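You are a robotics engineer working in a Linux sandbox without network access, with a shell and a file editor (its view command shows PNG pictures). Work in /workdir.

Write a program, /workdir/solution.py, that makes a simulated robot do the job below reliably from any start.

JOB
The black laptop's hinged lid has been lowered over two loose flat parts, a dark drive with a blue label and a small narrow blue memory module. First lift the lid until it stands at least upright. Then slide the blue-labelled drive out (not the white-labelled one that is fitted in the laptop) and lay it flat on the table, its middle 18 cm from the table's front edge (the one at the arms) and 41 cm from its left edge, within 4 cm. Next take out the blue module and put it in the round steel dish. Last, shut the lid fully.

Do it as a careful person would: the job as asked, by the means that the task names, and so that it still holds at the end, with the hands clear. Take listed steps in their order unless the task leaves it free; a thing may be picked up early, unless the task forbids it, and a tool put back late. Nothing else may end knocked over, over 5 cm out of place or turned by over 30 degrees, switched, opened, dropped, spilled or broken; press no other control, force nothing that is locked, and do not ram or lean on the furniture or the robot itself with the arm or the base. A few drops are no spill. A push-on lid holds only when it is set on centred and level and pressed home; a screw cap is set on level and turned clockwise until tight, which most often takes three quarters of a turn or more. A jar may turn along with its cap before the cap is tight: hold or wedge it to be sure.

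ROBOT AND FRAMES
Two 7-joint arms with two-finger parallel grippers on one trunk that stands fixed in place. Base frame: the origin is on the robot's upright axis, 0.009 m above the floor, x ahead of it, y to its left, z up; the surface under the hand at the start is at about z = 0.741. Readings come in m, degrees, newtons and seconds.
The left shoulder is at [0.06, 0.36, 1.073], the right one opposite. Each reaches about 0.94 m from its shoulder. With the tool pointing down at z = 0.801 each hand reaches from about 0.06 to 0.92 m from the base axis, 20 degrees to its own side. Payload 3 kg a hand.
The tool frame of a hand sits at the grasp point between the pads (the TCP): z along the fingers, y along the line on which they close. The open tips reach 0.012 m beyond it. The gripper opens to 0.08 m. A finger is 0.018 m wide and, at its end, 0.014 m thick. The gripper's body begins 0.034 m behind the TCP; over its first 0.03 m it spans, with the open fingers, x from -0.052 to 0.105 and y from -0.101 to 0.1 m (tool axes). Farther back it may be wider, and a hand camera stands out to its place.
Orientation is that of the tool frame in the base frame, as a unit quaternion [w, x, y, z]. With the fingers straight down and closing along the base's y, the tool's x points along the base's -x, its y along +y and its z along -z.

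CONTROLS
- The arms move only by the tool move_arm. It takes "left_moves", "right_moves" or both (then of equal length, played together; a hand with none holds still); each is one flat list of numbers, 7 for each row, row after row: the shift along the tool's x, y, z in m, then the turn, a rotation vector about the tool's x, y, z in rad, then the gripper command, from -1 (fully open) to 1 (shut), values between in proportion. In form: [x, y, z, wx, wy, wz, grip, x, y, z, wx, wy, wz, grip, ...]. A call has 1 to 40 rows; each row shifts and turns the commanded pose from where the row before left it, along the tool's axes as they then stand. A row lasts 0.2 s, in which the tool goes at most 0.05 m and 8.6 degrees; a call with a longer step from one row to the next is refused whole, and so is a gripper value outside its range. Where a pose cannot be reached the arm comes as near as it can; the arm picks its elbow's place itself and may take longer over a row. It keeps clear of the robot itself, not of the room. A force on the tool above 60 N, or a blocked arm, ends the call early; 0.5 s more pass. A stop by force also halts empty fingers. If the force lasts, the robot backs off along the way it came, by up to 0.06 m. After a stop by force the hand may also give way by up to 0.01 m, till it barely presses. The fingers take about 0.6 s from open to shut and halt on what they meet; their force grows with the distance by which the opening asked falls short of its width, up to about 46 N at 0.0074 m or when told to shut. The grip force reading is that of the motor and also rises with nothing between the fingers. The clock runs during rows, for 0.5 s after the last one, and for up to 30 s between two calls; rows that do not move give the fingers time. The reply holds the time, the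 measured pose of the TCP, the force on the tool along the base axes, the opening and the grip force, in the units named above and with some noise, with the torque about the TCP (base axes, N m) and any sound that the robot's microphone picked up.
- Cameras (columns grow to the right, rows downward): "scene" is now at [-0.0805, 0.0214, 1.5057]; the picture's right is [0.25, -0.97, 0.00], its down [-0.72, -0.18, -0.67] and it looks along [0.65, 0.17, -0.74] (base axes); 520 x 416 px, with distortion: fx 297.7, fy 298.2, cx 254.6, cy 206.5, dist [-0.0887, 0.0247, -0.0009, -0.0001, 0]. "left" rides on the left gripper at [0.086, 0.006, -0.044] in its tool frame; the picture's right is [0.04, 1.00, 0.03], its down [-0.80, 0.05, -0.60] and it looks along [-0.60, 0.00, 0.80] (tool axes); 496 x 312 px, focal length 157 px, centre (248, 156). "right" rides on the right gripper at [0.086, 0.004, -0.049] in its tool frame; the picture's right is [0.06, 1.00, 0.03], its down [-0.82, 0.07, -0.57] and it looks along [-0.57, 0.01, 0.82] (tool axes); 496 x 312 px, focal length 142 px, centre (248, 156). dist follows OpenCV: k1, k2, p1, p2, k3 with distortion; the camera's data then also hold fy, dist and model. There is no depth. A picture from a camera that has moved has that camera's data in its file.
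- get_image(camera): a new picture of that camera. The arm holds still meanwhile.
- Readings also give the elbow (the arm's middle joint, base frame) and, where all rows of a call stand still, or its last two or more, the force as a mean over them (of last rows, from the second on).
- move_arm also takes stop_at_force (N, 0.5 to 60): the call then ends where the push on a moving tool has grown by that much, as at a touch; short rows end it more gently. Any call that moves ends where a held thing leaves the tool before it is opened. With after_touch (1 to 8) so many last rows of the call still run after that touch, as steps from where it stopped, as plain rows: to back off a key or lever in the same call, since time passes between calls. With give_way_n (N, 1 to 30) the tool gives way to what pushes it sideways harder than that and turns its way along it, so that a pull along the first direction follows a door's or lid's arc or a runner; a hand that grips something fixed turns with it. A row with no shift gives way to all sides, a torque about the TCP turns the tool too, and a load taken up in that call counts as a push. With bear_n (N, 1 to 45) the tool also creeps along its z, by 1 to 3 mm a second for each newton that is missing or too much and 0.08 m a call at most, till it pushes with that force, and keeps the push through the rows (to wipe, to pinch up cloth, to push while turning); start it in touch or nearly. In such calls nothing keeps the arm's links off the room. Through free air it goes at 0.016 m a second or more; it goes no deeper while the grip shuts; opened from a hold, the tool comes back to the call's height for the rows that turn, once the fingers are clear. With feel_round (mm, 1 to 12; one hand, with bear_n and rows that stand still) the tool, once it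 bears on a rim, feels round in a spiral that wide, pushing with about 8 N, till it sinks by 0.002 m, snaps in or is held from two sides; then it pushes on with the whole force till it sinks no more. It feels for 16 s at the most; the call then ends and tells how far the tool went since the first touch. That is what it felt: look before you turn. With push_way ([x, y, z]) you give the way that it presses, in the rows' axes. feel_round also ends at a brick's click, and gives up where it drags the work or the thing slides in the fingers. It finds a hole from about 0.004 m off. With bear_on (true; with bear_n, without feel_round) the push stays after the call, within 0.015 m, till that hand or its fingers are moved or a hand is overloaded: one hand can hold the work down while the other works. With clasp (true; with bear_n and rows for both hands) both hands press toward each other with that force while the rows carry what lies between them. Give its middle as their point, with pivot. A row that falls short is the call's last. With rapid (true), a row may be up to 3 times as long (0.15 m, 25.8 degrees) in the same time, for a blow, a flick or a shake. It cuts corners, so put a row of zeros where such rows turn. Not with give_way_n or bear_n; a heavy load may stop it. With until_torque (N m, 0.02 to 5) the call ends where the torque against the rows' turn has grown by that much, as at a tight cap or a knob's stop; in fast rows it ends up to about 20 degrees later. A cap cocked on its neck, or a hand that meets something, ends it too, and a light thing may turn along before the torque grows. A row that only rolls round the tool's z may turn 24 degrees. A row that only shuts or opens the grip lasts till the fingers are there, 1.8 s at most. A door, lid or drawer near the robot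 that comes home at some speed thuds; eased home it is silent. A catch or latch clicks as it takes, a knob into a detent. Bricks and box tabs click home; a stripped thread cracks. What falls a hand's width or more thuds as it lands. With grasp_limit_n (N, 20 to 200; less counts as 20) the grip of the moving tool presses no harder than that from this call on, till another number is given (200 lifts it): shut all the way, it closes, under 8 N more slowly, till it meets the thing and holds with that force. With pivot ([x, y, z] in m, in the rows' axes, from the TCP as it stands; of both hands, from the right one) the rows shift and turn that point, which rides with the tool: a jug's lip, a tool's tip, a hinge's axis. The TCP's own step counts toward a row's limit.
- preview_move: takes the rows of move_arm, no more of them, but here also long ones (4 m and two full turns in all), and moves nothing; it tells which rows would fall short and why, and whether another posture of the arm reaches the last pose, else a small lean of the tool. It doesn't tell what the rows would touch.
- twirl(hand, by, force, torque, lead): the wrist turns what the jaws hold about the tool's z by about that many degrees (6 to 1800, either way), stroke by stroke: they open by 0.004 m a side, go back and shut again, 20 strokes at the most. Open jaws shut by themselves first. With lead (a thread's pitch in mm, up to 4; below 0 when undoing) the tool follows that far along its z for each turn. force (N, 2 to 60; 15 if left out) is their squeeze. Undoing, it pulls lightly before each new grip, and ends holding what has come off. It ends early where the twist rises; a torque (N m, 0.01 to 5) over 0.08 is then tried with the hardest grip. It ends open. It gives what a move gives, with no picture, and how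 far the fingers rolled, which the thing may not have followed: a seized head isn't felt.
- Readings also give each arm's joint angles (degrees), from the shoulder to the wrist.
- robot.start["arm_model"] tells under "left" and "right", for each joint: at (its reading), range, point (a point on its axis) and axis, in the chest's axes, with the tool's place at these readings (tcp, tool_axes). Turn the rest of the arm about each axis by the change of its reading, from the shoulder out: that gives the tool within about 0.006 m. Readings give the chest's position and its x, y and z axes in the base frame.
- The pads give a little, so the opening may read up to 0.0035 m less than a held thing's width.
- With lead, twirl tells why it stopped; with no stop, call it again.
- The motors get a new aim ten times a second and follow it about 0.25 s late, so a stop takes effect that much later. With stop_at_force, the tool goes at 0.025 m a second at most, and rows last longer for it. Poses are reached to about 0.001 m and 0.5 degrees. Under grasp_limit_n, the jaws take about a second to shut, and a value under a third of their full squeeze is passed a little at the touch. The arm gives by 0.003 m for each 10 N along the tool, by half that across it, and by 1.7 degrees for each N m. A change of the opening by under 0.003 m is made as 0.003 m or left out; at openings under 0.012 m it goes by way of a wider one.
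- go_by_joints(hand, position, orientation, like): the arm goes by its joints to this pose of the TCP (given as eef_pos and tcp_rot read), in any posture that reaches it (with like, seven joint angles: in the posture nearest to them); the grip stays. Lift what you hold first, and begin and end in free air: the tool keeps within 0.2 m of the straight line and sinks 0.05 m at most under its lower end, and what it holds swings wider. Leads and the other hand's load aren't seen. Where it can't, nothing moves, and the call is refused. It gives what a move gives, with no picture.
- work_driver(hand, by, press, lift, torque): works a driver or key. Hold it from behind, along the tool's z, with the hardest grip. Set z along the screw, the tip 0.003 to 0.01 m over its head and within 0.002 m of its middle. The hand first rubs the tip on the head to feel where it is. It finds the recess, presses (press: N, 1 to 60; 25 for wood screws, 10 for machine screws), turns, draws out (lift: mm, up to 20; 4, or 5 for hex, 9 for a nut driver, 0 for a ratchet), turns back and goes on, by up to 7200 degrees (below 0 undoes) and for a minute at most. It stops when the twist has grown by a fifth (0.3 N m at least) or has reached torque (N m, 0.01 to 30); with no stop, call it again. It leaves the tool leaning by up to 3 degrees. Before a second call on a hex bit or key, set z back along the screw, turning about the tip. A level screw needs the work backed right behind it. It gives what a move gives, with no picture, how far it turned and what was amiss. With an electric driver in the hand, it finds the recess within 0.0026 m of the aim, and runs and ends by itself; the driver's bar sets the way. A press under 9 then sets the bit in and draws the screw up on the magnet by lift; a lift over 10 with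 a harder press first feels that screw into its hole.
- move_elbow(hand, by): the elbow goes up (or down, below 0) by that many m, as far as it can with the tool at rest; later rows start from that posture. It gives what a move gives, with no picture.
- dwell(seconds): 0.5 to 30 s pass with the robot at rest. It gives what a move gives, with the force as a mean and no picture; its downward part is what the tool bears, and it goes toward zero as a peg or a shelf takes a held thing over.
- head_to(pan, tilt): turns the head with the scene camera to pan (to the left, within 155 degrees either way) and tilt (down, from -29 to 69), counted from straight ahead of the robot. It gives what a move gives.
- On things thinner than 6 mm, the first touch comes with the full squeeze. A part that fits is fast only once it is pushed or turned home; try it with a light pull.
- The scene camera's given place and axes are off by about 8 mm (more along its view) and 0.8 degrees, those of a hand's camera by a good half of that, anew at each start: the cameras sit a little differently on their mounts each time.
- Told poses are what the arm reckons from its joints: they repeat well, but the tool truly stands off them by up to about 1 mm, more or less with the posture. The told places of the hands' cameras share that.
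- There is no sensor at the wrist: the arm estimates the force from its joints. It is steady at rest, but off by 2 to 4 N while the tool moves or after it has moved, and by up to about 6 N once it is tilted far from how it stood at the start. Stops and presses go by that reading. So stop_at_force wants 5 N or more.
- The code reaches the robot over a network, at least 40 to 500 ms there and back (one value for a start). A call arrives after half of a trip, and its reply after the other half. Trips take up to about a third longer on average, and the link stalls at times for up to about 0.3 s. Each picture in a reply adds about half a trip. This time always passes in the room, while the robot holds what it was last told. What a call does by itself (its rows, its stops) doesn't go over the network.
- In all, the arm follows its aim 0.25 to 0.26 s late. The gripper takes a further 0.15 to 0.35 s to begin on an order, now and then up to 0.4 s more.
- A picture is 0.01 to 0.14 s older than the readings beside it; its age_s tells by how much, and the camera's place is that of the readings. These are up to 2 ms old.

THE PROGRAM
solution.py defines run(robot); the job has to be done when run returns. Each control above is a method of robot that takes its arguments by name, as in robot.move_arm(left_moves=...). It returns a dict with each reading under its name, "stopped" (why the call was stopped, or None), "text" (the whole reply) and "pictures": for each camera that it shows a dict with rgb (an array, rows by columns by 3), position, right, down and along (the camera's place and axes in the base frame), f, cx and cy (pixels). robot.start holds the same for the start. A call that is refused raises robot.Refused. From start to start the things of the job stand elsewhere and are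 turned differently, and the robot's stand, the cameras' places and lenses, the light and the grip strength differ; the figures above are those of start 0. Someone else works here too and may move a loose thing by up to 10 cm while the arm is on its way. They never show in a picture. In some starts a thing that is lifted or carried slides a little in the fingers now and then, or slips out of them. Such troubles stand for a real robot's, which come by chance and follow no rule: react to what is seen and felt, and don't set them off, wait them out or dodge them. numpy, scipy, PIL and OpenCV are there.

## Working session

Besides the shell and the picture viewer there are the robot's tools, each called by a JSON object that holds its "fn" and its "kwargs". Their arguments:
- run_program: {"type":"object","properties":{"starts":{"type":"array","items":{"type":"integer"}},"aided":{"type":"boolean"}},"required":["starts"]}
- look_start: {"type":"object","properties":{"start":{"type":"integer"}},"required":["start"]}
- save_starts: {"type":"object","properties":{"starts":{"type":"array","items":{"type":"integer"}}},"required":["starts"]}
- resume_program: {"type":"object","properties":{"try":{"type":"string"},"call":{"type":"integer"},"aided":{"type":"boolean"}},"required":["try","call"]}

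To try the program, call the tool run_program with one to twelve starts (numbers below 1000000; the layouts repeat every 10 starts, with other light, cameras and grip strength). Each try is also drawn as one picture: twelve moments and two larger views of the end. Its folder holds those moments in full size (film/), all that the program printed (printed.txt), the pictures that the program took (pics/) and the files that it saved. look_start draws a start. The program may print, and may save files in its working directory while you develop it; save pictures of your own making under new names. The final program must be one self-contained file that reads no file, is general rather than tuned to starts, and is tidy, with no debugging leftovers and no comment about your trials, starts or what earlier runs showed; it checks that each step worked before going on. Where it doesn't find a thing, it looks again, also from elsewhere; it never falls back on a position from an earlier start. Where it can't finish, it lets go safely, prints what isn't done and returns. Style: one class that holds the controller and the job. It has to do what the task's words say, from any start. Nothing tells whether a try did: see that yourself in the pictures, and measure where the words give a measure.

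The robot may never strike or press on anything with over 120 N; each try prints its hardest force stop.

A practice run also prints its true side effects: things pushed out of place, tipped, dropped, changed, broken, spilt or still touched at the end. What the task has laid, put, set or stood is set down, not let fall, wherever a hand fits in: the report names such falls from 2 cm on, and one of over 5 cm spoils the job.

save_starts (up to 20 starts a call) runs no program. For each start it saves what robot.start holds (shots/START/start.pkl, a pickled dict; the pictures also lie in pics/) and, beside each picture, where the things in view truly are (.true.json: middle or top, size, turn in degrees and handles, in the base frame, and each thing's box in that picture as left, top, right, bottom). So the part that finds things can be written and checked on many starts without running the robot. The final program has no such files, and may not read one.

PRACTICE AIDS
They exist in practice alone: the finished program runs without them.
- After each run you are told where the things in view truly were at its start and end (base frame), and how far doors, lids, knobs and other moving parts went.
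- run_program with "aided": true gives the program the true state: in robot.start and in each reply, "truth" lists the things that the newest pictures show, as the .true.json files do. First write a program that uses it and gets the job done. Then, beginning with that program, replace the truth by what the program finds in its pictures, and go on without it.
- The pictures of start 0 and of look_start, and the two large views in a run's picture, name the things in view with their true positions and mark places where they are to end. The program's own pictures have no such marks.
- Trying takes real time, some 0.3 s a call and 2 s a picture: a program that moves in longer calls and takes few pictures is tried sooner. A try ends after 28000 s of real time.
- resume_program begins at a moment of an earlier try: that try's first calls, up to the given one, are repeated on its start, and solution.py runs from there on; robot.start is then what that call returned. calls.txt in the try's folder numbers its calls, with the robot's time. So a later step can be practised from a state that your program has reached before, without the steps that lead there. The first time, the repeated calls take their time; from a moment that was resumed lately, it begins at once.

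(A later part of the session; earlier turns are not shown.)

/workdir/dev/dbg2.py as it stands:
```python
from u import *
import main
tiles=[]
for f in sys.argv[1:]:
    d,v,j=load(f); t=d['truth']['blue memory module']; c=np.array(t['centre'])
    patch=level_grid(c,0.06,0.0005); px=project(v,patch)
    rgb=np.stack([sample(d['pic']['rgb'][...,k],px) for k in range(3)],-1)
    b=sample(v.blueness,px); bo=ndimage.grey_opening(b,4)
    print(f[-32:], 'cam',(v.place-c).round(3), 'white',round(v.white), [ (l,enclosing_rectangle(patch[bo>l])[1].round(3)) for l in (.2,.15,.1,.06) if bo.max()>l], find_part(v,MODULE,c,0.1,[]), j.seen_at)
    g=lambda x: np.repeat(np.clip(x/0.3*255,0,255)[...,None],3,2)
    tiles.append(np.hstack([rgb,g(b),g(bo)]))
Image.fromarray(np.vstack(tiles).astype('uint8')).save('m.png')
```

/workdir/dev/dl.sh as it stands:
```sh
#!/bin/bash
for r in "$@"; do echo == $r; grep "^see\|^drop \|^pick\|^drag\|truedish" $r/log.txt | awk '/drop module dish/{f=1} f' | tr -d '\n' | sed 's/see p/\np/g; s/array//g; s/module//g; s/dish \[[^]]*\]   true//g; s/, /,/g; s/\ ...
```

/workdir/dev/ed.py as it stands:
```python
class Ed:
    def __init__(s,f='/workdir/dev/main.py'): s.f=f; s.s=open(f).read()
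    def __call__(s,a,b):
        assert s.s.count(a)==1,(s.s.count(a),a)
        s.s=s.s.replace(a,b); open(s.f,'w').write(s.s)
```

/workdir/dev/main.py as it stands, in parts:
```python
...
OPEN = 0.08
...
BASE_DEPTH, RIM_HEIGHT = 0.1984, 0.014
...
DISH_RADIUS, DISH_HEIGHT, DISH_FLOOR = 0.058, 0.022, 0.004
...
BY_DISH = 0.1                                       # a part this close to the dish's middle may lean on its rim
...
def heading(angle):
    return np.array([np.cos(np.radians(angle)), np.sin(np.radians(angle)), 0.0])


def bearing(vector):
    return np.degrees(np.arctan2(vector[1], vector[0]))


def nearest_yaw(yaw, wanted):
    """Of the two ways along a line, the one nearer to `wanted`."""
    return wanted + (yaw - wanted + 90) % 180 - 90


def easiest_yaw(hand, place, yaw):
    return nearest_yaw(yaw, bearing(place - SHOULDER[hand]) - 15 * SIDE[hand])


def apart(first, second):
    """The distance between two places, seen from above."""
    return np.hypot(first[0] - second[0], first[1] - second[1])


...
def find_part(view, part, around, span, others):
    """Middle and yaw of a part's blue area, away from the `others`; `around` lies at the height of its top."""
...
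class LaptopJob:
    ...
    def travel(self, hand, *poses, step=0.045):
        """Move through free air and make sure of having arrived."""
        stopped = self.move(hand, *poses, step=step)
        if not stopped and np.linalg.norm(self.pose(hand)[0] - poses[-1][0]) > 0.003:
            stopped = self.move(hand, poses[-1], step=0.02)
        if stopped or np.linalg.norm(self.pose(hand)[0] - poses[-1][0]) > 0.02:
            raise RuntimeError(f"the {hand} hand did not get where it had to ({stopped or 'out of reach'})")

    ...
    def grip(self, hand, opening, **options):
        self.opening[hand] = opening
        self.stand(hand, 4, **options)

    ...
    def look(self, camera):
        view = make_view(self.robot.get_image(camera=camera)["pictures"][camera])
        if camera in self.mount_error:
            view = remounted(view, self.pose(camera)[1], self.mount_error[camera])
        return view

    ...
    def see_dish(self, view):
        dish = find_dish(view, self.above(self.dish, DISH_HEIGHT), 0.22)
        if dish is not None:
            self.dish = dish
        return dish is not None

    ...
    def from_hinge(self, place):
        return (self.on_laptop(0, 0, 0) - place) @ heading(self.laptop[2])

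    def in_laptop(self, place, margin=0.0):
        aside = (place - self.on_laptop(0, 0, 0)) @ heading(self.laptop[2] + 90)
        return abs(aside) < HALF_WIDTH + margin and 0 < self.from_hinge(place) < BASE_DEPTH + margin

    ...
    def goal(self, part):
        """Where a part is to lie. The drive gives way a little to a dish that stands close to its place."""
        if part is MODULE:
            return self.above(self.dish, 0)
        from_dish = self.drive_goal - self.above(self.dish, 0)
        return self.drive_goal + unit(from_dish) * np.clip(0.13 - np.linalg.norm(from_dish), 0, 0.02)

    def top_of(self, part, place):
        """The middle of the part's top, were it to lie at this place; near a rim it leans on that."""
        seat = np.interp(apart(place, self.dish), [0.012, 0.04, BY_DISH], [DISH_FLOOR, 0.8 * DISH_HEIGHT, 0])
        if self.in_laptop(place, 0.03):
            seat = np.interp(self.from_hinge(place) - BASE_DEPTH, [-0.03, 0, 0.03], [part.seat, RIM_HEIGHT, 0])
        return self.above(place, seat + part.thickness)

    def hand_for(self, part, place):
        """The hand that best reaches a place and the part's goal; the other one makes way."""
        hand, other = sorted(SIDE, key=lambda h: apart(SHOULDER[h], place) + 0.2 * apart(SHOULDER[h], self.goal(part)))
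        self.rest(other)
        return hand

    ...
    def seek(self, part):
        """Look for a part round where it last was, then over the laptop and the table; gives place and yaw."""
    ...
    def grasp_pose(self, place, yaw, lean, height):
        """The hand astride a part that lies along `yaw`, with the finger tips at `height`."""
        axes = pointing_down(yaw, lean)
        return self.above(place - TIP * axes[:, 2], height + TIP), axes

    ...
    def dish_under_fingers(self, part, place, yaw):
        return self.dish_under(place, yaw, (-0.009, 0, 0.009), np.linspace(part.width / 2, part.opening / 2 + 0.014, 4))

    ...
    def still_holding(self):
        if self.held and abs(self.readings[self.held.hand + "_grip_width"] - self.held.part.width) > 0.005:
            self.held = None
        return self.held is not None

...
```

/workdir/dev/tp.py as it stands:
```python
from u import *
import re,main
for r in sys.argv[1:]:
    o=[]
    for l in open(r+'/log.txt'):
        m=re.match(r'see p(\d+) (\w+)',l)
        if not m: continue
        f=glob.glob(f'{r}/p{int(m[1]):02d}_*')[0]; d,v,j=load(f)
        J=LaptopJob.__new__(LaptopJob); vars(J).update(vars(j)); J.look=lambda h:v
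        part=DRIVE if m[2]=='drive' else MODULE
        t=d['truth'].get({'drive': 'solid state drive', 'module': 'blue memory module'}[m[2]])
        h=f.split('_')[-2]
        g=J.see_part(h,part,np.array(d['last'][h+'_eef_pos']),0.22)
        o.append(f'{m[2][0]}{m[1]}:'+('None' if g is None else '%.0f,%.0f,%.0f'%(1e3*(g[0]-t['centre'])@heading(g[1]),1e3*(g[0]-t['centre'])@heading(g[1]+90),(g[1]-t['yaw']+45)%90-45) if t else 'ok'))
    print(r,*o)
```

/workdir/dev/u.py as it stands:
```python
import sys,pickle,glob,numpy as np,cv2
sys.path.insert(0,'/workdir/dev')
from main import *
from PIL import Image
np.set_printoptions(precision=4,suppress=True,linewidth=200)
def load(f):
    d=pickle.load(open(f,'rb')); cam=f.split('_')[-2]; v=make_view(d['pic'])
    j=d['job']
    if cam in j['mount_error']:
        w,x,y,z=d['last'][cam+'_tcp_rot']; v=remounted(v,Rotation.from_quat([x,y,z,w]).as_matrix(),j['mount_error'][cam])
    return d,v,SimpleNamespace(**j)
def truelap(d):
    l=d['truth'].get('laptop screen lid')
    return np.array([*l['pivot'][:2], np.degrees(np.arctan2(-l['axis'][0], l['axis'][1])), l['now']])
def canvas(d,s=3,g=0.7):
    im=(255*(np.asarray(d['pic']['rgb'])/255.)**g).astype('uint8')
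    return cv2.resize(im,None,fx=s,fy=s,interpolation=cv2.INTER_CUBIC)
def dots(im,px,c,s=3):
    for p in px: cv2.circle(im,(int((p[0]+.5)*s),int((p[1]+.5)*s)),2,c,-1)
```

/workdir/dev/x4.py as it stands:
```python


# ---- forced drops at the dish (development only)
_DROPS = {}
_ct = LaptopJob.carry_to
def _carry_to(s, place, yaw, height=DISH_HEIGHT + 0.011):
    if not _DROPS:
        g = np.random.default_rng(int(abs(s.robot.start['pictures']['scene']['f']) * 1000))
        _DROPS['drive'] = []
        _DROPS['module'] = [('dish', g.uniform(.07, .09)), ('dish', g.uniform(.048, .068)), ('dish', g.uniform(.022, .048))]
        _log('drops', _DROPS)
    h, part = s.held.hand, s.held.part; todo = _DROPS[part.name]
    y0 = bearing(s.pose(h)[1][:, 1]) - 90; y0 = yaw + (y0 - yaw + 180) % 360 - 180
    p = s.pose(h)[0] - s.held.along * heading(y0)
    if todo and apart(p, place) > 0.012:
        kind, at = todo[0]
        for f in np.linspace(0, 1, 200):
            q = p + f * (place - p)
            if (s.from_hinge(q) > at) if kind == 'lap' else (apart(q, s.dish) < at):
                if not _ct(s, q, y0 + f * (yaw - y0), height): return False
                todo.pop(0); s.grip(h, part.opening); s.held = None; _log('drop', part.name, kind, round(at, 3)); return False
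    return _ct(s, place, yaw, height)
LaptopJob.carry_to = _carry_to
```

{"fn": "run_program", "kwargs": {"starts": [63,66,68,69,62,64,67,65], "aided": true}}

```text
start 63: the program ran to its end; ended at 276 s after 166 calls; force stops 0; side effects: new memory on the floor; screw dish was pushed out of place; new memory was dropped, not set down; blue memory module was let fall 73 cm into its place; picture: runs/023_start63/film.png
truly, at the start (base frame, m): laptop screen lid middle [0.778, 0.003, 0.794], turned to 15.0 degrees (shut 0.0, open 130.0); solid state drive middle [0.714, -0.069, 0.762], turned 38.0 degrees; table front strip top [0.4, -0.374, 0.748], turned -93.0 degrees; steel screw dish middle [0.456, 0.103, 0.759], turned -63.0 degrees; tweezer leaf middle [0.626, -0.222, 0.753], turned to -0.0 degrees (shut 0.0, open 3.0); steel tweezers middle [0.626, -0.216, 0.749], turned 88.0 degrees; clear purple screwdriver middle [0.68, 0.202, 0.753], turned 19.0 degrees; yellow-capped precision screwdriver middle [0.72, -0.291, 0.753], turned 27.0 degrees
truly, at the end (base frame, m): laptop screen lid middle [0.889, -0.028, 0.86], turned to 100.9 degrees (shut 0.0, open 130.0); solid state drive middle [0.471, -0.078, 0.751], turned -75.0 degrees; table front strip top [0.4, -0.374, 0.748], turned -93.0 degrees; blue memory module middle [0.26, 0.136, -0.001], turned -180.0 degrees; steel screw dish middle [0.346, 0.4, 0.009], turned -37.0 degrees; old laptop keyboard middle [0.609, -0.575, 0.751], turned -147.0 degrees; tweezer leaf middle [0.626, -0.222, 0.753], turned to -0.0 degrees (shut 0.0, open 3.0); steel tweezers middle [0.626, -0.216, 0.749], turned 88.0 degrees; laptop top case middle [0.614, -0.58, 0.752], turned -147.0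 degrees; silver foil tape middle [0.609, -0.614, 0.754], turned to -0.0 degrees (shut 0.0, open 150.0); clear purple screwdriver middle [0.68, 0.202, 0.753], turned 19.0 degrees; yellow-capped precision screwdriver middle [0.72, -0.291, 0.753], turned 27.0 degrees
truly, parts that move: laptop screen lid turns from 0 (shut) to 130 (open) degrees: 15 at the start, 14.5 to 100.9 on the way, 100.9 at the end; tweezer leaf turns from 0 (shut) to 3 (open) degrees: -0 at the start, -0 to -0 on the way, -0 at the end; silver foil tape turns from 0 (shut) to 150 (open) degrees: -0 at the start, -0 to -0 on the way, -0 at the end
Stopped: the dish was not found again. Not done: put the module in the dish; shut the lid; check that both parts still lie in their places; draw the hands back.

start 66: the program ran to its end; ended at 477 s after 267 calls; force stops 0; side effects: none; picture: runs/023_start66/film.png
truly, at the start (base frame, m): laptop screen lid middle [0.778, 0.026, 0.801], turned to 15.0 degrees (shut 0.0, open 130.0); solid state drive middle [0.773, -0.072, 0.769], turned 144.0 degrees; table front strip top [0.444, -0.39, 0.756], turned -87.0 degrees; steel screw dish middle [0.402, 0.092, 0.767], turned 103.0 degrees; tweezer leaf middle [0.705, -0.238, 0.761], turned to -0.0 degrees (shut 0.0, open 3.0); steel tweezers middle [0.705, -0.233, 0.756], turned 91.0 degrees; right laptop speaker middle [0.712, -0.061, 0.762], turned -71.0 degrees; long black and orange screwdriver middle [0.836, -0.167, 0.763], turned 5.0 degrees; thick black screwdriver middle [0.833, -0.184, 0.765], turned 9.0 degrees; clear purple screwdriver middle [0.63, 0.199, 0.761], turned 34.0 degrees; yellow-capped precision screwdriver middle [0.822, -0.259, 0.761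], turned -13.0 degrees
truly, at the end (base frame, m): laptop screen lid middle [0.773, 0.026, 0.776], turned to -0.0 degrees (shut 0.0, open 130.0); solid state drive middle [0.481, -0.089, 0.759], turned 85.0 degrees; table front strip top [0.444, -0.39, 0.756], turned -87.0 degrees; blue memory module middle [0.396, 0.09, 0.761], turned 108.0 degrees; steel screw dish middle [0.397, 0.086, 0.767], turned 102.0 degrees; clear purple screwdriver middle [0.63, 0.199, 0.761], turned 34.0 degrees; old laptop keyboard middle [0.682, -0.565, 0.759], turned -122.0 degrees
truly, parts that move: laptop screen lid turns from 0 (shut) to 130 (open) degrees: 15 at the start, -0 to 100.4 on the way, -0 at the end; tweezer leaf turns from 0 (shut) to 3 (open) degrees: -0 at the start, -0 to -0 on the way, -0 at the end
Done: the drive lies on the table, the module is in the dish and the lid is shut.

start 68: the program ran to its end; ended at 426 s after 221 calls; force stops 0; side effects: none; picture: runs/023_start68/film.png
truly, at the start (base frame, m): laptop screen lid middle [0.772, 0.025, 0.792], turned to 15.0 degrees (shut 0.0, open 130.0); solid state drive middle [0.728, -0.052, 0.76], turned -77.0 degrees; table front strip top [0.444, -0.38, 0.746], turned -88.0 degrees; steel screw dish middle [0.466, 0.23, 0.758], turned 151.0 degrees; tweezer leaf middle [0.676, -0.224, 0.751], turned to -0.0 degrees (shut 0.0, open 3.0); steel tweezers middle [0.68, -0.22, 0.747], turned 46.0 degrees; yellow-capped precision screwdriver middle [0.792, -0.25, 0.752], turned -4.0 degrees; long black and orange screwdriver middle [0.841, -0.165, 0.754], turned 4.0 degrees; thick black screwdriver middle [0.837, -0.182, 0.756], turned 8.0 degrees; clear purple screwdriver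 middle [0.658, 0.225, 0.751], turned 6.0 degrees; right laptop speaker middle [0.682, -0.036, 0.753], turned -89.0 degrees; slim pink screwdriver middle [0.816, -0.22, 0.75], turned 176.0 degrees
truly, at the end (base frame, m): laptop screen lid middle [0.764, 0.03, 0.767], turned to -0.0 degrees (shut 0.0, open 130.0); solid state drive middle [0.489, -0.076, 0.75], turned -81.0 degrees; table front strip top [0.444, -0.38, 0.746], turned -88.0 degrees; blue memory module middle [0.466, 0.229, 0.752], turned 130.0 degrees; steel screw dish middle [0.469, 0.227, 0.758], turned 150.0 degrees; old laptop keyboard middle [0.652, -0.553, 0.749], turned -115.0 degrees; clear purple screwdriver middle [0.658, 0.225, 0.751], turned 6.0 degrees; laptop top case middle [0.659, -0.555, 0.751], turned -115.0 degrees; tweezer leaf middle [0.676, -0.224, 0.751], turned to -0.0 degrees (shut 0.0, open 3.0)
truly, parts that move: laptop screen lid turns from 0 (shut) to 130 (open) degrees: 15 at the start, -0 to 97.2 on the way, -0 at the end; tweezer leaf turns from 0 (shut) to 3 (open) degrees: -0 at the start, -0 to -0 on the way, -0 at the end; silver foil tape turns from 0 (shut) to 150 (open) degrees: -0 at the start, -0 to -0 on the way, -0 at the end
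Done: the drive lies on the table, the module is in the dish and the lid is shut.

start 69: the program ran to its end; ended at 341 s after 185 calls; force stops 0; side effects: none; picture: runs/023_start69/film.png
truly, at the start (base frame, m): laptop screen lid middle [0.799, -0.05, 0.788], turned to 15.0 degrees (shut 0.0, open 130.0); solid state drive middle [0.774, -0.126, 0.757], turned -129.0 degrees; table front strip top [0.403, -0.416, 0.743], turned -97.0 degrees; steel screw dish middle [0.502, 0.139, 0.754], turned 114.0 degrees; tweezer leaf middle [0.665, -0.311, 0.748], turned to -0.0 degrees (shut 0.0, open 3.0); steel tweezers middle [0.669, -0.308, 0.743], turned 40.0 degrees
truly, at the end (base frame, m): laptop screen lid middle [0.787, -0.051, 0.763], turned to -0.0 degrees (shut 0.0, open 130.0); solid state drive middle [0.493, -0.128, 0.746], turned -95.0 degrees; table front strip top [0.403, -0.416, 0.743], turned -97.0 degrees; blue memory module middle [0.502, 0.14, 0.748], turned 115.0 degrees; steel screw dish middle [0.503, 0.137, 0.754], turned 112.0 degrees; tweezer leaf middle [0.665, -0.311, 0.748], turned to -0.0 degrees (shut 0.0, open 3.0); steel tweezers middle [0.669, -0.308, 0.743], turned 40.0 degrees; keyboard ribbon end middle [0.667, -0.552, 0.764], turned to -0.0 degrees (shut 0.0, open 80.0); keyboard ribbon fold middle [0.656, -0.563, 0.759], turned to -1.6 degrees (shut 0.0, open 80.0); old laptop keyboard middle [0.599, -0.621, 0.746], turned -53.0 degrees; laptop top case middle [0.604, -0.616, 0.747], turned -53.0 degrees; silver foil tape middle [0.637, -0.618, 0.749], turned to -0.0 degrees (shut 0.0, open 150.0)
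truly, parts that move: laptop screen lid turns from 0 (shut) to 130 (open) degrees: 15 at the start, -0 to 100.5 on the way, -0 at the end; tweezer leaf turns from 0 (shut) to 3 (open) degrees: -0 at the start, -0 to -0 on the way, -0 at the end; keyboard ribbon fold turns from 0 (shut) to 80 (open) degrees: -1.6 at the start, -1.6 to -1.6 on the way, -1.6 at the end; silver foil tape turns from 0 (shut) to 150 (open) degrees: -0 at the start, -0 to -0 on the way, -0 at the end; keyboard ribbon end turns from 0 (shut) to 80 (open) degrees: -0 at the start, -0 to -0 on the way, -0 at the end
Done: the drive lies on the table, the module is in the dish and the lid is shut.

start 62: the program ran to its end; ended at 427 s after 226 calls; force stops 0; side effects: screw dish was pushed out of place; picture: runs/023_start62/film.png
truly, at the start (base frame, m): laptop screen lid middle [0.789, -0.01, 0.795], turned to 15.0 degrees (shut 0.0, open 130.0); solid state drive middle [0.769, -0.082, 0.762], turned 87.0 degrees; table front strip top [0.388, -0.373, 0.749], turned -97.0 degrees; steel screw dish middle [0.501, 0.232, 0.76], turned -104.0 degrees; clear purple screwdriver middle [0.771, 0.209, 0.754], turned -9.0 degrees; left laptop speaker middle [0.703, 0.048, 0.756], turned -88.0 degrees; green socket board middle [0.82, 0.126, 0.758], turned -88.0 degrees; memory module middle [0.743, 0.029, 0.757], turned -88.0 degrees; tweezer leaf middle [0.622, -0.33, 0.754], turned to -0.0 degrees (shut 0.0, open 3.0); steel tweezers middle [0.623, -0.324, 0.75], turned 81.0 degrees; opened laptop middle [0.785, -0.01, 0.756], turned -88.0 degrees
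truly, at the end (base frame, m): laptop screen lid middle [0.785, -0.011, 0.77], turned to -0.0 degrees (shut 0.0, open 130.0); solid state drive middle [0.48, -0.08, 0.753], turned 87.0 degrees; table front strip top [0.388, -0.373, 0.749], turned -97.0 degrees; blue memory module middle [0.525, 0.177, 0.754], turned 94.0 degrees; steel screw dish middle [0.525, 0.178, 0.76], turned -84.0 degrees; tweezer leaf middle [0.622, -0.33, 0.754], turned to -0.0 degrees (shut 0.0, open 3.0); steel tweezers middle [0.623, -0.324, 0.75], turned 81.0 degrees; old laptop keyboard middle [0.573, -0.588, 0.752], turned -94.0 degrees; laptop top case middle [0.58, -0.588, 0.753], turned -94.0 degrees; silver foil tape middle [0.604, -0.612, 0.755], turned to -0.0 degrees (shut 0.0, open 150.0); keyboard ribbon fold middle [0.655, -0.582, 0.765], turned to -1.6 degrees (shut 0.0, open 80.0); keyboard ribbon end middle [0.67, -0.581, 0.771], turned to -0.0 degrees (shut 0.0, open 80.0)
truly, parts that move: laptop screen lid turns from 0 (shut) to 130 (open) degrees: 15 at the start, -0 to 101.2 on the way, -0 at the end; tweezer leaf turns from 0 (shut) to 3 (open) degrees: -0 at the start, -0 to -0 on the way, -0 at the end; silver foil tape turns from 0 (shut) to 150 (open) degrees: -0 at the start, -0 to -0 on the way, -0 at the end; keyboard ribbon fold turns from 0 (shut) to 80 (open) degrees: -1.6 at the start, -1.6 to -1.6 on the way, -1.6 at the end; keyboard ribbon end turns from 0 (shut) to 80 (open) degrees: -0 at the start, -0 to -0 on the way, -0 at the end
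Done: the drive lies on the table, the module is in the dish and the lid is shut.

start 64: the program ran to its end; ended at 328 s after 162 calls; force stops 0; side effects: none; picture: runs/023_start64/film.png
truly, at the start (base frame, m): laptop screen lid middle [0.739, -0.011, 0.794], turned to 15.0 degrees (shut 0.0, open 130.0); solid state drive middle [0.715, -0.096, 0.762], turned 65.0 degrees; table front strip top [0.396, -0.412, 0.748], turned -91.0 degrees; steel screw dish middle [0.459, 0.146, 0.76], turned -21.0 degrees; clear purple screwdriver middle [0.656, 0.215, 0.754], turned 12.0 degrees; green socket board middle [0.748, 0.128, 0.758], turned -79.0 degrees; left laptop speaker middle [0.646, 0.032, 0.755], turned -79.0 degrees; memory module middle [0.688, 0.02, 0.756], turned -79.0 degrees; tweezer leaf middle [0.646, -0.28, 0.753], turned to -0.0 degrees (shut 0.0, open 3.0); steel tweezers middle [0.649, -0.276, 0.749], turned 46.0 degrees; opened laptop middle [0.735, -0.012, 0.755], turned -79.0 degrees; right laptop speaker middle [0.661, -0.087, 0.755], turned -79.0 degrees; yellow-capped precision screwdriver middle [0.699, -0.328, 0.754], turned 37.0 degrees
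truly, at the end (base frame, m): laptop screen lid middle [0.735, -0.012, 0.769], turned to -0.0 degrees (shut 0.0, open 130.0); solid state drive middle [0.451, -0.118, 0.752], turned 91.0 degrees; table front strip top [0.396, -0.412, 0.748], turned -91.0 degrees; blue memory module middle [0.45, 0.149, 0.754], turned 178.0 degrees; steel screw dish middle [0.459, 0.146, 0.76], turned -21.0 degrees; tweezer leaf middle [0.646, -0.28, 0.753], turned to -0.0 degrees (shut 0.0, open 3.0); old laptop keyboard middle [0.615, -0.597, 0.752], turned -81.0 degrees; yellow-capped precision screwdriver middle [0.699, -0.328, 0.754], turned 37.0 degrees; clear purple screwdriver middle [0.656, 0.215, 0.754], turned 12.0 degrees; laptop top case middle [0.622, -0.595, 0.753], turned -81.0 degrees; keyboard ribbon fold middle [0.693, -0.573, 0.765], turned to -1.6 degrees (shut 0.0, open 80.0)
truly, parts that move: laptop screen lid turns from 0 (shut) to 130 (open) degrees: 15 at the start, -0 to 100.1 on the way, -0 at the end; tweezer leaf turns from 0 (shut) to 3 (open) degrees: -0 at the start, -0 to -0 on the way, -0 at the end; keyboard ribbon fold turns from 0 (shut) to 80 (open) degrees: -1.6 at the start, -1.6 to -1.6 on the way, -1.6 at the end; silver foil tape turns from 0 (shut) to 150 (open) degrees: -0 at the start, -0 to -0 on the way, -0 at the end; keyboard ribbon end turns from 0 (shut) to 80 (open) degrees: -0 at the start, -0 to -0 on the way, -0 at the end
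Done: the drive lies on the table, the module is in the dish and the lid is shut.

start 67: the program ran to its end; ended at 305 s after 173 calls; force stops 0; side effects: none; picture: runs/023_start67/film.png
truly, at the start (base frame, m): laptop screen lid middle [0.785, 0.051, 0.795], turned to 15.0 degrees (shut 0.0, open 130.0); solid state drive middle [0.761, -0.022, 0.762], turned -167.0 degrees; table front strip top [0.434, -0.339, 0.749], turned -90.0 degrees; steel screw dish middle [0.486, 0.148, 0.76], turned 171.0 degrees; tweezer leaf middle [0.643, -0.182, 0.754], turned to -0.0 degrees (shut 0.0, open 3.0); steel tweezers middle [0.647, -0.178, 0.75], turned 44.0 degrees; right laptop speaker middle [0.693, -0.007, 0.756], turned -91.0 degrees; clear purple screwdriver middle [0.675, 0.286, 0.754], turned 12.0 degrees; hard drive middle [0.758, -0.033, 0.755], turned -91.0 degrees; long black and orange screwdriver middle [0.838, -0.138, 0.757], turned 2.0 degrees; yellow-capped precision screwdriver middle [0.804, -0.219, 0.754], turned 1.0 degrees; thick black screwdriver middle [0.833, -0.156, 0.759], turned 6.0 degrees
truly, at the end (base frame, m): laptop screen lid middle [0.773, 0.054, 0.77], turned to -0.0 degrees (shut 0.0, open 130.0); solid state drive middle [0.494, -0.038, 0.752], turned 96.0 degrees; table front strip top [0.434, -0.339, 0.749], turned -90.0 degrees; blue memory module middle [0.478, 0.154, 0.754], turned 6.0 degrees; steel screw dish middle [0.486, 0.148, 0.76], turned 171.0 degrees; old laptop keyboard middle [0.647, -0.521, 0.752], turned -66.0 degrees; clear purple screwdriver middle [0.675, 0.286, 0.754], turned 12.0 degrees; laptop top case middle [0.653, -0.518, 0.753], turned -66.0 degrees
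truly, parts that move: laptop screen lid turns from 0 (shut) to 130 (open) degrees: 15 at the start, -0 to 100.5 on the way, -0 at the end; tweezer leaf turns from 0 (shut) to 3 (open) degrees: -0 at the start, -0 to -0 on the way, -0 at the end; silver foil tape turns from 0 (shut) to 150 (open) degrees: -0 at the start, -0 to -0 on the way, -0 at the end; keyboard ribbon fold turns from 0 (shut) to 80 (open) degrees: -1.6 at the start, -1.6 to -1.6 on the way, -1.6 at the end; keyboard ribbon end turns from 0 (shut) to 80 (open) degrees: -0 at the start, -0 to -0 on the way, -0 at the end
Done: the drive lies on the table, the module is in the dish and the lid is shut.

start 65: the program ran to its end; ended at 355 s after 194 calls; force stops 0; side effects: none; picture: runs/023_start65/film.png
truly, at the start (base frame, m): laptop screen lid middle [0.757, 0.078, 0.797], turned to 15.0 degrees (shut 0.0, open 130.0); solid state drive middle [0.746, -0.006, 0.766], turned -105.0 degrees; table front strip top [0.396, -0.324, 0.752], turned -90.0 degrees; steel screw dish middle [0.435, 0.113, 0.763], turned 167.0 degrees; clear purple screwdriver middle [0.661, 0.292, 0.757], turned -19.0 degrees; tweezer leaf middle [0.646, -0.176, 0.757], turned to -0.0 degrees (shut 0.0, open 3.0); steel tweezers middle [0.649, -0.172, 0.752], turned 47.0 degrees; green socket board middle [0.738, 0.216, 0.761], turned -68.0 degrees
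truly, at the end (base frame, m): laptop screen lid middle [0.752, 0.077, 0.772], turned to -0.0 degrees (shut 0.0, open 130.0); solid state drive middle [0.453, -0.024, 0.755], turned -97.0 degrees; table front strip top [0.396, -0.324, 0.752], turned -90.0 degrees; blue memory module middle [0.433, 0.113, 0.757], turned -25.0 degrees; steel screw dish middle [0.434, 0.113, 0.763], turned 167.0 degrees; old laptop keyboard middle [0.604, -0.522, 0.755], turned -81.0 degrees; clear purple screwdriver middle [0.661, 0.292, 0.757], turned -19.0 degrees; laptop top case middle [0.611, -0.52, 0.756], turned -81.0 degrees; silver foil tape middle [0.639, -0.538, 0.758], turned to -0.0 degrees (shut 0.0, open 150.0); keyboard ribbon fold middle [0.682, -0.497, 0.768], turned to -1.6 degrees (shut 0.0, open 80.0); keyboard ribbon end middle [0.696, -0.493, 0.773], turned to -0.0 degrees (shut 0.0, open 80.0)
truly, parts that move: laptop screen lid turns from 0 (shut) to 130 (open) degrees: 15 at the start, -0 to 101.6 on the way, -0 at the end; tweezer leaf turns from 0 (shut) to 3 (open) degrees: -0 at the start, -0 to -0 on the way, -0 at the end; silver foil tape turns from 0 (shut) to 150 (open) degrees: -0 at the start, -0 to -0 on the way, -0 at the end; keyboard ribbon fold turns from 0 (shut) to 80 (open) degrees: -1.6 at the start, -1.6 to -1.6 on the way, -1.6 at the end; keyboard ribbon end turns from 0 (shut) to 80 (open) degrees: -0 at the start, -0 to -0 on the way, -0 at the end; keyboard ribbon root turns from 0 (shut) to 80 (open) degrees: -1.8 at the start, -1.8 to -1.8 on the way, -1.8 at the end
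Done: the drive lies on the table, the module is in the dish and the lid is shut.
```

```bash
cd /workdir; python dev/sm.py runs/023_* | sed 's/: .*ok \(lean5 \)\?pkl[7-9]\.[0-9] /: /'; dev/dl.sh runs/023_start6{3,2}; echo; tail -32 runs/023_start63/log.txt | head -24 | cut -c1-200
```

```text
62: DROP(dish0.089) SLIP pkl-0.5 DROP(dish0.067) SLIP pkl0.7 DROP(dish0.022) SLIP no-m(p18) no-m(p19) no-m(p21) pkl88.1FAIL(w0.0364) no-m(p22) no-m(p23) no-m(p25) pkl88.3FAIL(w0.0364) no-m(p26) no-m(p27) no-m(p29) pkl22.2 ok pkl-0.4 ok Il100 pin5.4 sw3N Il8 shut18.7 Il-1
63: DROP(dish0.081) SLIP pkl0.5 DROP(dish0.058) SLIP pkl0.5 DROP(dish0.036) SLIP pkl23.2 ok pkl0.5
64: DROP(dish0.078) SLIP pkl-0.1 DROP(dish0.063) SLIP pkl0.0 DROP(dish0.045) SLIP no-m(p18) no-m(p19) Il99 pin5.6 sw8N Il10 shut15.2 Il-1
65: DROP(dish0.078) SLIP pkl0.1 DROP(dish0.066) SLIP pkl23.1FAIL(w0.036) pkl-0.1 DROP(dish0.038) SLIP pkl22.6 ok Il100 pin5.7 sw5N Il9 shut12.4 Il-0
66: DROP(dish0.078) SLIP pkl0.0FAIL(w0.0359) pkr7.0FAIL(w0.0359) pkr7.0FAIL(w0.0359) pkr-0.1 DROP(dish0.054) SLIP pkl0.0 DROP(dish0.03) SLIP no-m(p24) no-m(p26) pkl88.1FAIL(w0.0377) no-m(p27) no-m(p29) pkl88.2FAIL(w0.0363) no-m(p30) no-m(p32) pkl21.0FAIL(w0.0359) no-m(p33) no-m(p35) pkl12.6FAIL(w0.0359) no-m(p36) no-m(p38) pkl22.9 ok Il99 pin5.6 sw5N Il10 shut10.2 Il-1
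67: SLIP pkl0.7 DROP(dish0.084) SLIP pkl0.4 DROP(dish0.066) SLIP pkl0.2 DROP(dish0.026) SLIP Il99 pin5.6 sw2N Il9 shut16.2 Il-0
68: DROP(dish0.086) SLIP pkl22.7FAIL(w0.036) pkl-0.3 DROP(dish0.065) SLIP pkl-0.5 DROP(dish0.034) SLIP no-m(p20) no-m(p22) pkl87.3FAIL(w0.036) no-m(p23) no-m(p25) pkl88.0FAIL(w0.0362) no-m(p26) no-m(p28) pkl24.5 ok CLINGS Il96 pin5.5 sw5N Il13 shut0.5 Il-1
69: Il15 pin15.0 sw4N sw3N Il100 pkr11.8 ok lean10 pkl8.9 DROP(dish0.078) SLIP pkl-0.1 DROP(dish0.063) SLIP pkl-0.5 DROP(dish0.044) SLIP pkl22.6 ok Il100 pin5.5 sw2N Il11 shut12.6 Il-0
== runs/023_start63
drop  dish 0.081
p14  (([0.5496,0.1027,0.7518]),166.3) [[0.551,0.103,0.749],166.0,0] dish [[0.456,0.103,0.759],-63.0,0]
p15  (([0.5506,0.1024,0.7515]),167.4) [[0.551,0.103,0.749],166.0,0] dish [[0.456,0.103,0.759],-63.0,0]pick left True tip0.5 0.0209drop  dish 0.058
p16  (([0.55  ,0.0862,0.7534]),10.6) [[0.552,0.087,0.749],-169.0,0] dish [[0.456,0.103,0.759],-63.0,0]
p17  (([0.552 ,0.0862,0.7522]),10.9) [[0.552,0.087,0.749],-169.0,0] dish [[0.456,0.103,0.759],-63.0,0]pick left True tip0.5 0.0209drop  dish 0.036
p18  (([0.4899,0.0979,0.7632]),6.9) [[0.487,0.099,0.764],-171.0,18] dish [[0.456,0.103,0.759],-63.0,0]
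p19  (([0.4897,0.0978,0.7634]),6.4) [[0.487,0.099,0.764],-171.0,18] dish [[0.456,0.103,0.759],-63.0,0]pick left True tip23.2 0.0209
p22  (([0.6426,0.0654,0.75  ]),138.5) [[0.646,0.066,0.749],139.0,0] dish [[0.373,0.366,0.021],52.0,17]
p23  (([0.6444,0.0662,0.75  ]),137.9) [[0.646,0.066,0.749],139.0,0] dish [[0.346,0.4,0.009],-37.0,0]pick left True tip0.5 0.0209

== runs/023_start62
drop  dish 0.089
p14  (([0.5524,0.1543,0.7546]),165.3) [[0.553,0.155,0.75],165.0,0] dish [[0.501,0.232,0.76],-104.0,0]
p15  (([0.5526,0.1542,0.7545]),165.2) [[0.553,0.155,0.75],165.0,0] dish [[0.501,0.232,0.76],-104.0,0]pick left True tip-0.5 0.0208drop  dish 0.067
p16  (([0.5415,0.1647,0.759 ]),170.5) [[0.543,0.166,0.763],172.0,25] dish [[0.501,0.232,0.76],-104.0,0]
p17  (([0.5409,0.1646,0.7588]),169.4) [[0.543,0.166,0.763],172.0,25] dish [[0.501,0.232,0.76],-104.0,0]pick left True tip0.7 0.0203drop  dish 0.022
p18  None [[0.511,0.208,0.764],155.0,16] dish [[0.501,0.232,0.76],-104.0,0]
p19  None [[0.511,0.208,0.764],155.0,16] dish [[0.501,0.232,0.76],-104.0,0]
p20  (([0.5122,0.2054,0.7625]),161.9) [[0.511,0.208,0.764],155.0,16] dish [[0.501,0.232,0.76],-104.0,0]
p21  None [[0.511,0.208,0.764],155.0,16] dish [[0.501,0.232,0.76],-104.0,0]pick left False tip88.1 0.0364
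p22  None [[0.511,0.208,0.764],155.0,16] dish [[0.501,0.232,0.76],-104.0,0]
p23  None [[0.511,0.208,0.764],155.0,16] dish [[0.501,0.232,0.76],-104.0,0]
p24  (([0.5122,0.2061,0.762 ]),161.7) [[0.511,0.208,0.764],155.0,16] dish [[0.501,0.232,0.76],-104.0,0]
p25  None [[0.511,0.208,0.764],155.0,16] dish [[0.501,0.232,0.76],-104.0,0]pick left False tip88.3 0.0364
p26  None [[0.511,0.208,0.764],155.0,16] dish [[0.501,0.232,0.76],-104.0,0]
p27  None [[0.511,0.208,0.764],155.0,16] dish [[0.501,0.232,0.76],-104.0,0]
p28  (([0.5123,0.2059,0.7622]),162.6) [[0.511,0.208,0.764],155.0,16] dish [[0.501,0.232,0.76],-104.0,0]
p29  None [[0.511,0.208,0.764],155.0,16] dish [[0.501,0.232,0.76],-104.0,0]pick left True tip22.2 0.0208
p32  (([0.5137,0.2932,0.7518]),109.4) [[0.515,0.294,0.75],110.0,0] dish [[0.525,0.178,0.76],-84.0,0]
p33  (([0.5141,0.2961,0.7518]),110.3) [[0.515,0.294,0.75],110.0,0] dish [[0.525,0.178,0.76],-84.0,0]pick left True tip-0.4 0.0208
p36  (([0.5236,0.1773,0.7558]),93.6) [[0.525,0.177,0.754],94.0,0] dish [[0.525,0.178,0.76],-84.0,0]
p41 drive (([ 0.4802,-0.0799, 0.7568]),177.2) [[0.48,-0.08,0.753],87.0,0] dish [[0.525,0.178,0.76],-84.0,0]
p42  (([0.524 ,0.177 ,0.7558]),94.9) [[0.525,0.177,0.754],94.0,0] dish [[0.525,0.178,0.76],-84.0,0]


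carry left True tip33.4 [1.4, 1.0, 0.4] 0.0209
 t226.8 l p[0.4782 0.0961 0.7645] tip4.5 F[-0.3, 1.3, 0.1] w0.0209 stop_at_force TOUCH 
 t228.1 l p[0.4787 0.0959 0.7645] tip4.5 F[-0.1, 0.9, -0.1] w0.0213 stop_at_force TOUCH 
 t228.9 l p[0.4784 0.0971 0.7654] tip5.4 F[0.2, 0.1, -0.5] w0.0213  
 t230.5 l p[0.4783 0.0972 0.7653] tip5.3 F[0.2, 0.2, -0.7] w0.035  
 t231.8 l p[0.4779 0.097  0.8301] tip70.1 F[0.5, 0.0, -3.7] w0.035  
 t232.8 l p[0.4779 0.0968 0.8298] tip69.8 F[0.5, -0.1, -3.5] w0.035  
 t234.5 l p[0.5071 0.0845 0.848 ] tip88.0 F[-2.0, 1.6, 0.0] w0.0802  ['heard: thud']
see p22 module (array([0.6426, 0.0654, 0.75  ]), 138.5) [[0.646, 0.066, 0.749], 139.0, 0] dish [0.4546 0.0994]
   truedish [[0.373, 0.366, 0.021], 52.0, 17]
 t236.3 l p[0.6434 0.0654 0.8579] tip97.9 F[0.1, 1.9, -0.5] w0.0559  
lean_to_reach left 0 tip97.9 [0.1, 1.9, -0.5] 0.0559
 t237.3 l p[0.643  0.0641 0.8054] tip45.4 F[0.2, 1.9, 0.4] w0.0361  
see p23 module (array([0.6444, 0.0662, 0.75  ]), 137.9) [[0.646, 0.066, 0.749], 139.0, 0] dish [0.4546 0.0994]
   truedish [[0.346, 0.4, 0.009], -37.0, 0]
 t238.7 l p[0.6438 0.0673 0.7861] tip26.1 F[0.1, 1.0, 2.0] w0.0361  
 t244.2 l p[0.6439 0.0664 0.7605] tip0.5 F[0.1, 2.1, 1.6] w0.0361 stop_at_force TOUCH 
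 t245.7 l p[0.6439 0.0664 0.7605] tip0.5 F[0.3, 2.0, 1.7] w0.0361 stop_at_force TOUCH 
 t248.0 l p[0.6439 0.0663 0.7605] tip0.5 F[0.3, 2.0, 1.5] w0.0209 grasp_limit_n  
pick left True tip0.5 [0.3, 2.0, 1.5] 0.0209
 t249.2 l p[0.6443 0.0666 0.7924] tip32.4 F[-0.2, 2.7, -2.5] w0.0209  
 t252.3 l p[0.4549 0.0988 0.793 ] tip33.0 F[-0.8, -0.7, 0.9] w0.0209  
 t253.8 l p[0.4047 0.1074 0.7922] tip32.2 F[1.8, 0.9, -1.5] w0.0209  
 t255.3 l p[0.3569 0.1172 0.7938] tip33.8 F[-0.6, 1.5, 0.4] w0.0209  
```

```bash
cd /workdir; dev/dl.sh runs/023_start6{6,8,5} | grep -v None | cut -c1-175 | grep "pick\|==" ; awk '/see p15/{f=1} f' runs/023_start66/log.txt | head -9 | cut -c1-150; cd dev; python dbg2.py ../runs/023_start62/p18_*pkl ../runs/023_start66/p24_*pkl ../runs/023_start68/p20_*pkl ../runs/023_start66/p15_*pkl | cut -c1-200
```

```text
== runs/023_start66
p15  (([0.4829,0.0704,0.7642]),9.5) [[0.485,0.07,0.769],8.0,20] dish [[0.402,0.092,0.767],103.0,0]pick left False tip0.0 0.0359
p17  (([ 0.4938,-0.0285, 0.7578]),23.7) [[0.497,-0.028,0.757],24.0,0] dish [[0.402,0.092,0.767],103.0,0]pick right False tip7.0 0.0359
p19  (([ 0.4941,-0.0279, 0.7578]),23.1) [[0.497,-0.028,0.757],23.0,0] dish [[0.402,0.092,0.767],103.0,0]pick right False tip7.0 0.0359
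p21  (([ 0.4943,-0.0279, 0.7578]),23.2) [[0.497,-0.028,0.757],23.0,0] dish [[0.402,0.092,0.767],103.0,0]pick right True tip-0.1 0.0211drop  dish 0.054
p23  (([0.4518,0.0352,0.7653]),81.3) [[0.453,0.034,0.769],85.0,26] dish [[0.402,0.092,0.767],103.0,0]pick left True tip0.0 0.0204drop  dish 0.03
== runs/023_start68
p15  (([0.5279,0.1718,0.7546]),166.0) [[0.53,0.172,0.759],168.0,19] dish [[0.466,0.23,0.758],151.0,0]pick left False tip22.7 0.036
p17  (([0.5275,0.1714,0.7542]),163.7) [[0.53,0.172,0.759],168.0,19] dish [[0.466,0.23,0.758],151.0,0]pick left True tip-0.3 0.0215drop  dish 0.065
p19  (([0.5236,0.1699,0.7551]),13.6) [[0.526,0.171,0.748],-167.0,0] dish [[0.466,0.23,0.758],151.0,0]pick left True tip-0.5 0.0211drop  dish 0.034
== runs/023_start65
p15  (([0.5123,0.0993,0.7646]),13.0) [[0.515,0.1,0.766],13.0,21] dish [[0.435,0.113,0.763],167.0,0]pick left True tip0.1 0.0213drop  dish 0.066
p17  (([0.5191,0.0999,0.7636]),17.1) [[0.522,0.099,0.765],15.0,19] dish [[0.435,0.113,0.763],167.0,0]pick left False tip23.1 0.036
p19  (([0.5463,0.0455,0.7539]),22.2) [[0.548,0.046,0.753],22.0,0] dish [[0.435,0.113,0.763],167.0,0]pick left True tip-0.1 0.0213drop  dish 0.038
p21  (([0.4731,0.0955,0.7713]),167.3) [[0.47,0.094,0.77],-14.0,21] dish [[0.435,0.113,0.763],167.0,0]pick left True tip22.6 0.0213
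see p15 module (array([0.4829, 0.0704, 0.7642]), 9.5) [[0.485, 0.07, 0.769], 8.0, 20] dish [0.4081 0.0931]
   truedish [[0.402, 0.092, 0.767], 103.0, 0]
 t171.7 l p[0.4964 0.0721 0.7931] tip25.3 F[0.9, 1.5, 0.4] w0.0352  
 t177.3 l p[0.4959 0.0725 0.7678] tip0.0 F[0.7, 1.5, -1.1] w0.0352 stop_at_force TOUCH 
 t178.8 l p[0.4958 0.0723 0.7678] tip0.0 F[-0.4, 1.4, 0.8] w0.0352 stop_at_force TOUCH 
 t181.4 l p[0.4958 0.0724 0.7678] tip0.0 F[0.7, 1.5, -1.0] w0.0 grasp_limit_n  
 t183.2 l p[0.4958 0.0724 0.7678] tip0.0 F[0.6, 1.5, -1.0] w0.0359  
pick left False tip0.0 [0.6, 1.5, -1.0] 0.0359
 t184.7 l p[0.4957 0.072  0.8375] tip69.7 F[0.4, 1.0, -1.6] w0.0359  
/runs/023_start62/p18_left_x.pkl cam [-0.019  0.007  0.149] white 211 [(0.2, array([0.002, 0.002])), (0.15, array([0.016, 0.005])), (0.1, array([0.019, 0.017])), (0.06, array([0.066, 0.018]))] None {'
/runs/023_start66/p24_left_x.pkl cam [-0.019  0.002  0.141] white 199 [(0.15, array([0.015, 0.003])), (0.1, array([0.017, 0.006])), (0.06, array([0.018, 0.011]))] None {'drive': array([ 0.4801, -0.092
/runs/023_start68/p20_left_x.pkl cam [-0.027 -0.005  0.139] white 182 [(0.2, array([0.007, 0.002])), (0.15, array([0.016, 0.005])), (0.1, array([0.022, 0.017])), (0.06, array([0.029, 0.018]))] None {'
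/runs/023_start66/p15_left_x.pkl cam [-0.027  0.003  0.143] white 211 [(0.2, array([0.059, 0.02 ])), (0.15, array([0.06 , 0.021])), (0.1, array([0.06 , 0.022])), (0.06, array([0.061, 0.022]))] (array(
```

View /workdir/dev/m.png

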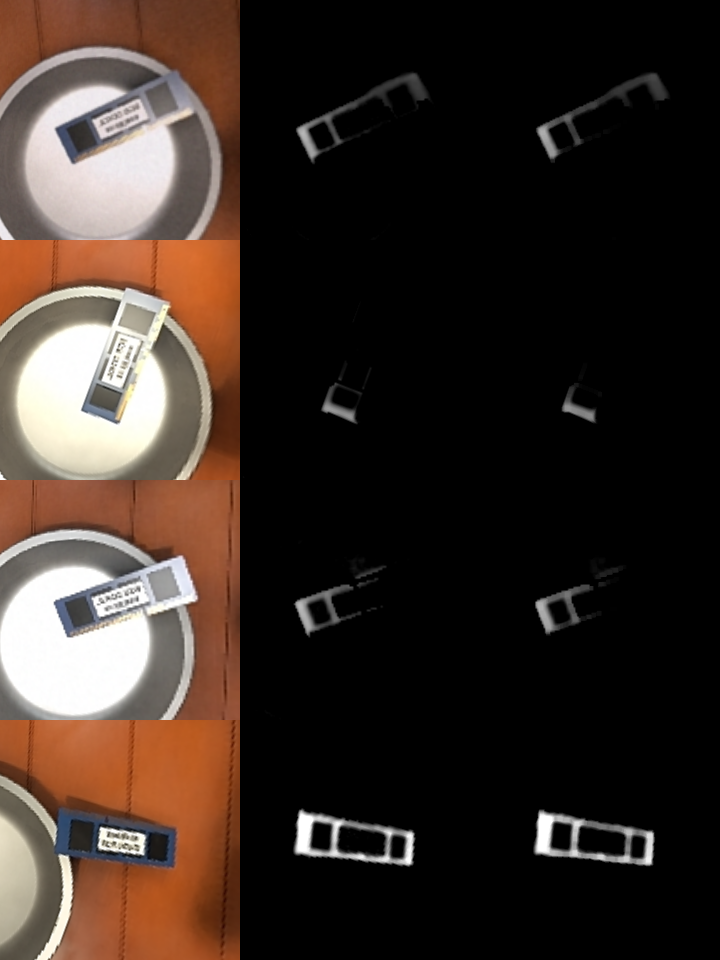

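```bash
cd /workdir; cat > /tmp/e4.py <<'EOF'
import sys; sys.path.insert(0,'/workdir/dev')
from ed import Ed
e=Ed()
e('''# lowest: how far down the finger tips may go there without taking hold of what is fitted below.
''','''# lowest: how far down the finger tips may go there without taking hold of what is fitted below;
# release: the opening with which it is let go, small enough for the fingers not to wedge in the dish.
''')
e('opening=OPEN, squeeze=40','opening=OPEN, release=OPEN, squeeze=40')
e('opening=0.036, squeeze=25','opening=0.036, release=0.03, squeeze=25')
e('grid - other, axis=2) < 0.06]','grid - other, axis=2) < 0.045]')
a=e.s.index('    def see_part(self'); b=e.s.index('    def seek(self')
e(e.s[a:b],'''    def others(self, part):
        return [place for name, place in self.seen_at.items() if name != part.name]

    def see_part(self, hand, part, around, span):
        """Place and yaw of a part, or None. It counts as seen in the dish only if the dish is seen, too."""
        view = self.look(hand)
        dish_seen = self.see_dish(view)
        found = find_part(view, part, self.top_of(part, around), span, self.others(part))
        if found is None or (apart(found[0], self.dish) < DISH_RADIUS and not dish_seen):
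            return None
        if abs(self.top_of(part, found[0])[2] - found[0][2]) > 0.001:
            found = find_part(view, part, self.top_of(part, found[0]), 0.09, self.others(part)) or found
        self.seen_at[part.name] = found[0]
        return found

''')
a=e.s.index('        def depth(along):'); b=e.s.index('            lowest = self.dish_under_fingers(part, point, yaw)\n            return min')
e(e.s[a:b],'''        def blocked(finger):
            return self.in_laptop(finger, 0.011) or any(apart(finger, other) < 0.055 for other in self.others(part))

        def depth(along):
            point, aside = place + along * heading(yaw), (part.opening / 2 + 0.007) * heading(yaw + 90)
            if not self.in_laptop(place, 0.02) and (blocked(point + aside) or blocked(point - aside)):
                return -RIM_HEIGHT
''')
a=e.s.index('        may_lean = apart'); b=e.s.index('        point = place + along * heading(yaw)\n        self.travel')
e(e.s[a:b],'''        if apart(place, self.dish) > BY_DISH:       # this slanted look misjudges a part that leans
            self.travel(hand, self.grasp_pose(place, yaw, lean, 0.045))
            found = self.see_part(hand, part, place, 0.16)
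            if found is not None and apart(found[0], place) < 0.015 and abs(nearest_yaw(found[1], yaw) - yaw) < 12:
                place, yaw = found[0], nearest_yaw(found[1], yaw)
            elif misses < 2:                        # after that, the look from farther off has to do
                return False
''')
e('''        self.held = SimpleNamespace(hand=hand, part=part, lean=lean, along=along, yaw=yaw)
        if not self.still_holding():
            self.grip(hand, part.opening)
''','''        self.held = SimpleNamespace(hand=hand, part=part, lean=lean, along=along, yaw=yaw)
        self.seen_at[part.name] = place
        if not self.still_holding():
            self.grip(hand, max(part.release, min(self.readings[hand + "_grip_width"] + 0.006, OPEN)))
''')
e('''        aim = self.goal(part)
        for _ in range(5):''','''        aim = self.goal(part)
        self.held.along *= 2 / 3                    # neither the fingers nor the part's far end may meet the dish's wall
        for _ in range(5):''')
e('''        self.grip(hand, part.opening)
        self.held = None
''','''        self.grip(hand, part.release)
        self.held = None
''')
a=e.s.index('        """Under the shut finger tips'); b=e.s.index('        yaw = easiest_yaw(hand, place, bearing(way))')
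e(e.s[a:b],'''        """Under the shut finger tips, draw a part along the table, away from what stands too close beside it."""
        nearest = min([self.dish, *self.others(part)], key=lambda thing: apart(place, thing))
        way = heading(bearing(place - nearest))
        if self.from_hinge(place) - BASE_DEPTH < apart(place, nearest) - DISH_RADIUS:
            way = -heading(self.laptop[2])
''')
e('''                return
            hand = self.hand_for(part, place)
            yaw = easiest_yaw(hand, place, yaw)
''','''                return
            if apart(place, self.dish) < BY_DISH:
                place, yaw = self.seek(part)        # now from straight above
            hand = self.hand_for(part, place)
            yaw = easiest_yaw(hand, place, yaw)
''')
EOF
python /tmp/e4.py; cat dev/main.py dev/hook.py dev/x4.py > solution.py; python -c "import solution"; awk 'length>120{print FILENAME": "FNR}' dev/main.py; (cd dev; python tp.py ../runs/01[3-9]_* ../runs/020_* 2>&1 | grep -o "runs/[^ ]*\|[dm][0-9]*:None\|[dm][0-9]*:-\?[0-9][0-9]\+,[^ ]*" | tr '\n' ' ' | sed 's/runs/\nruns/g' | grep ":")
```

```text
dev/main.py: 951
runs/013_start21 m18:None m19:None m20:None m21:None m22:None m26:None m27:None m28:None m29:None m30:-194,112,12 
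runs/013_start24 m17:None m18:None m19:None m20:None m28:None m29:None m30:None m31:None 
runs/014_start21 m17:None m18:None m19:None m20:None m21:-275,-160,30 
runs/017_start36 m15:None m16:None m17:None m18:None m19:None m20:None m21:None m22:None m23:None m24:None m25:None m26:None m27:None m28:None m29:None m30:None m31:-181,-115,13 
runs/017_start39 d10:None d11:None 
runs/020_start44 m16:None 
```

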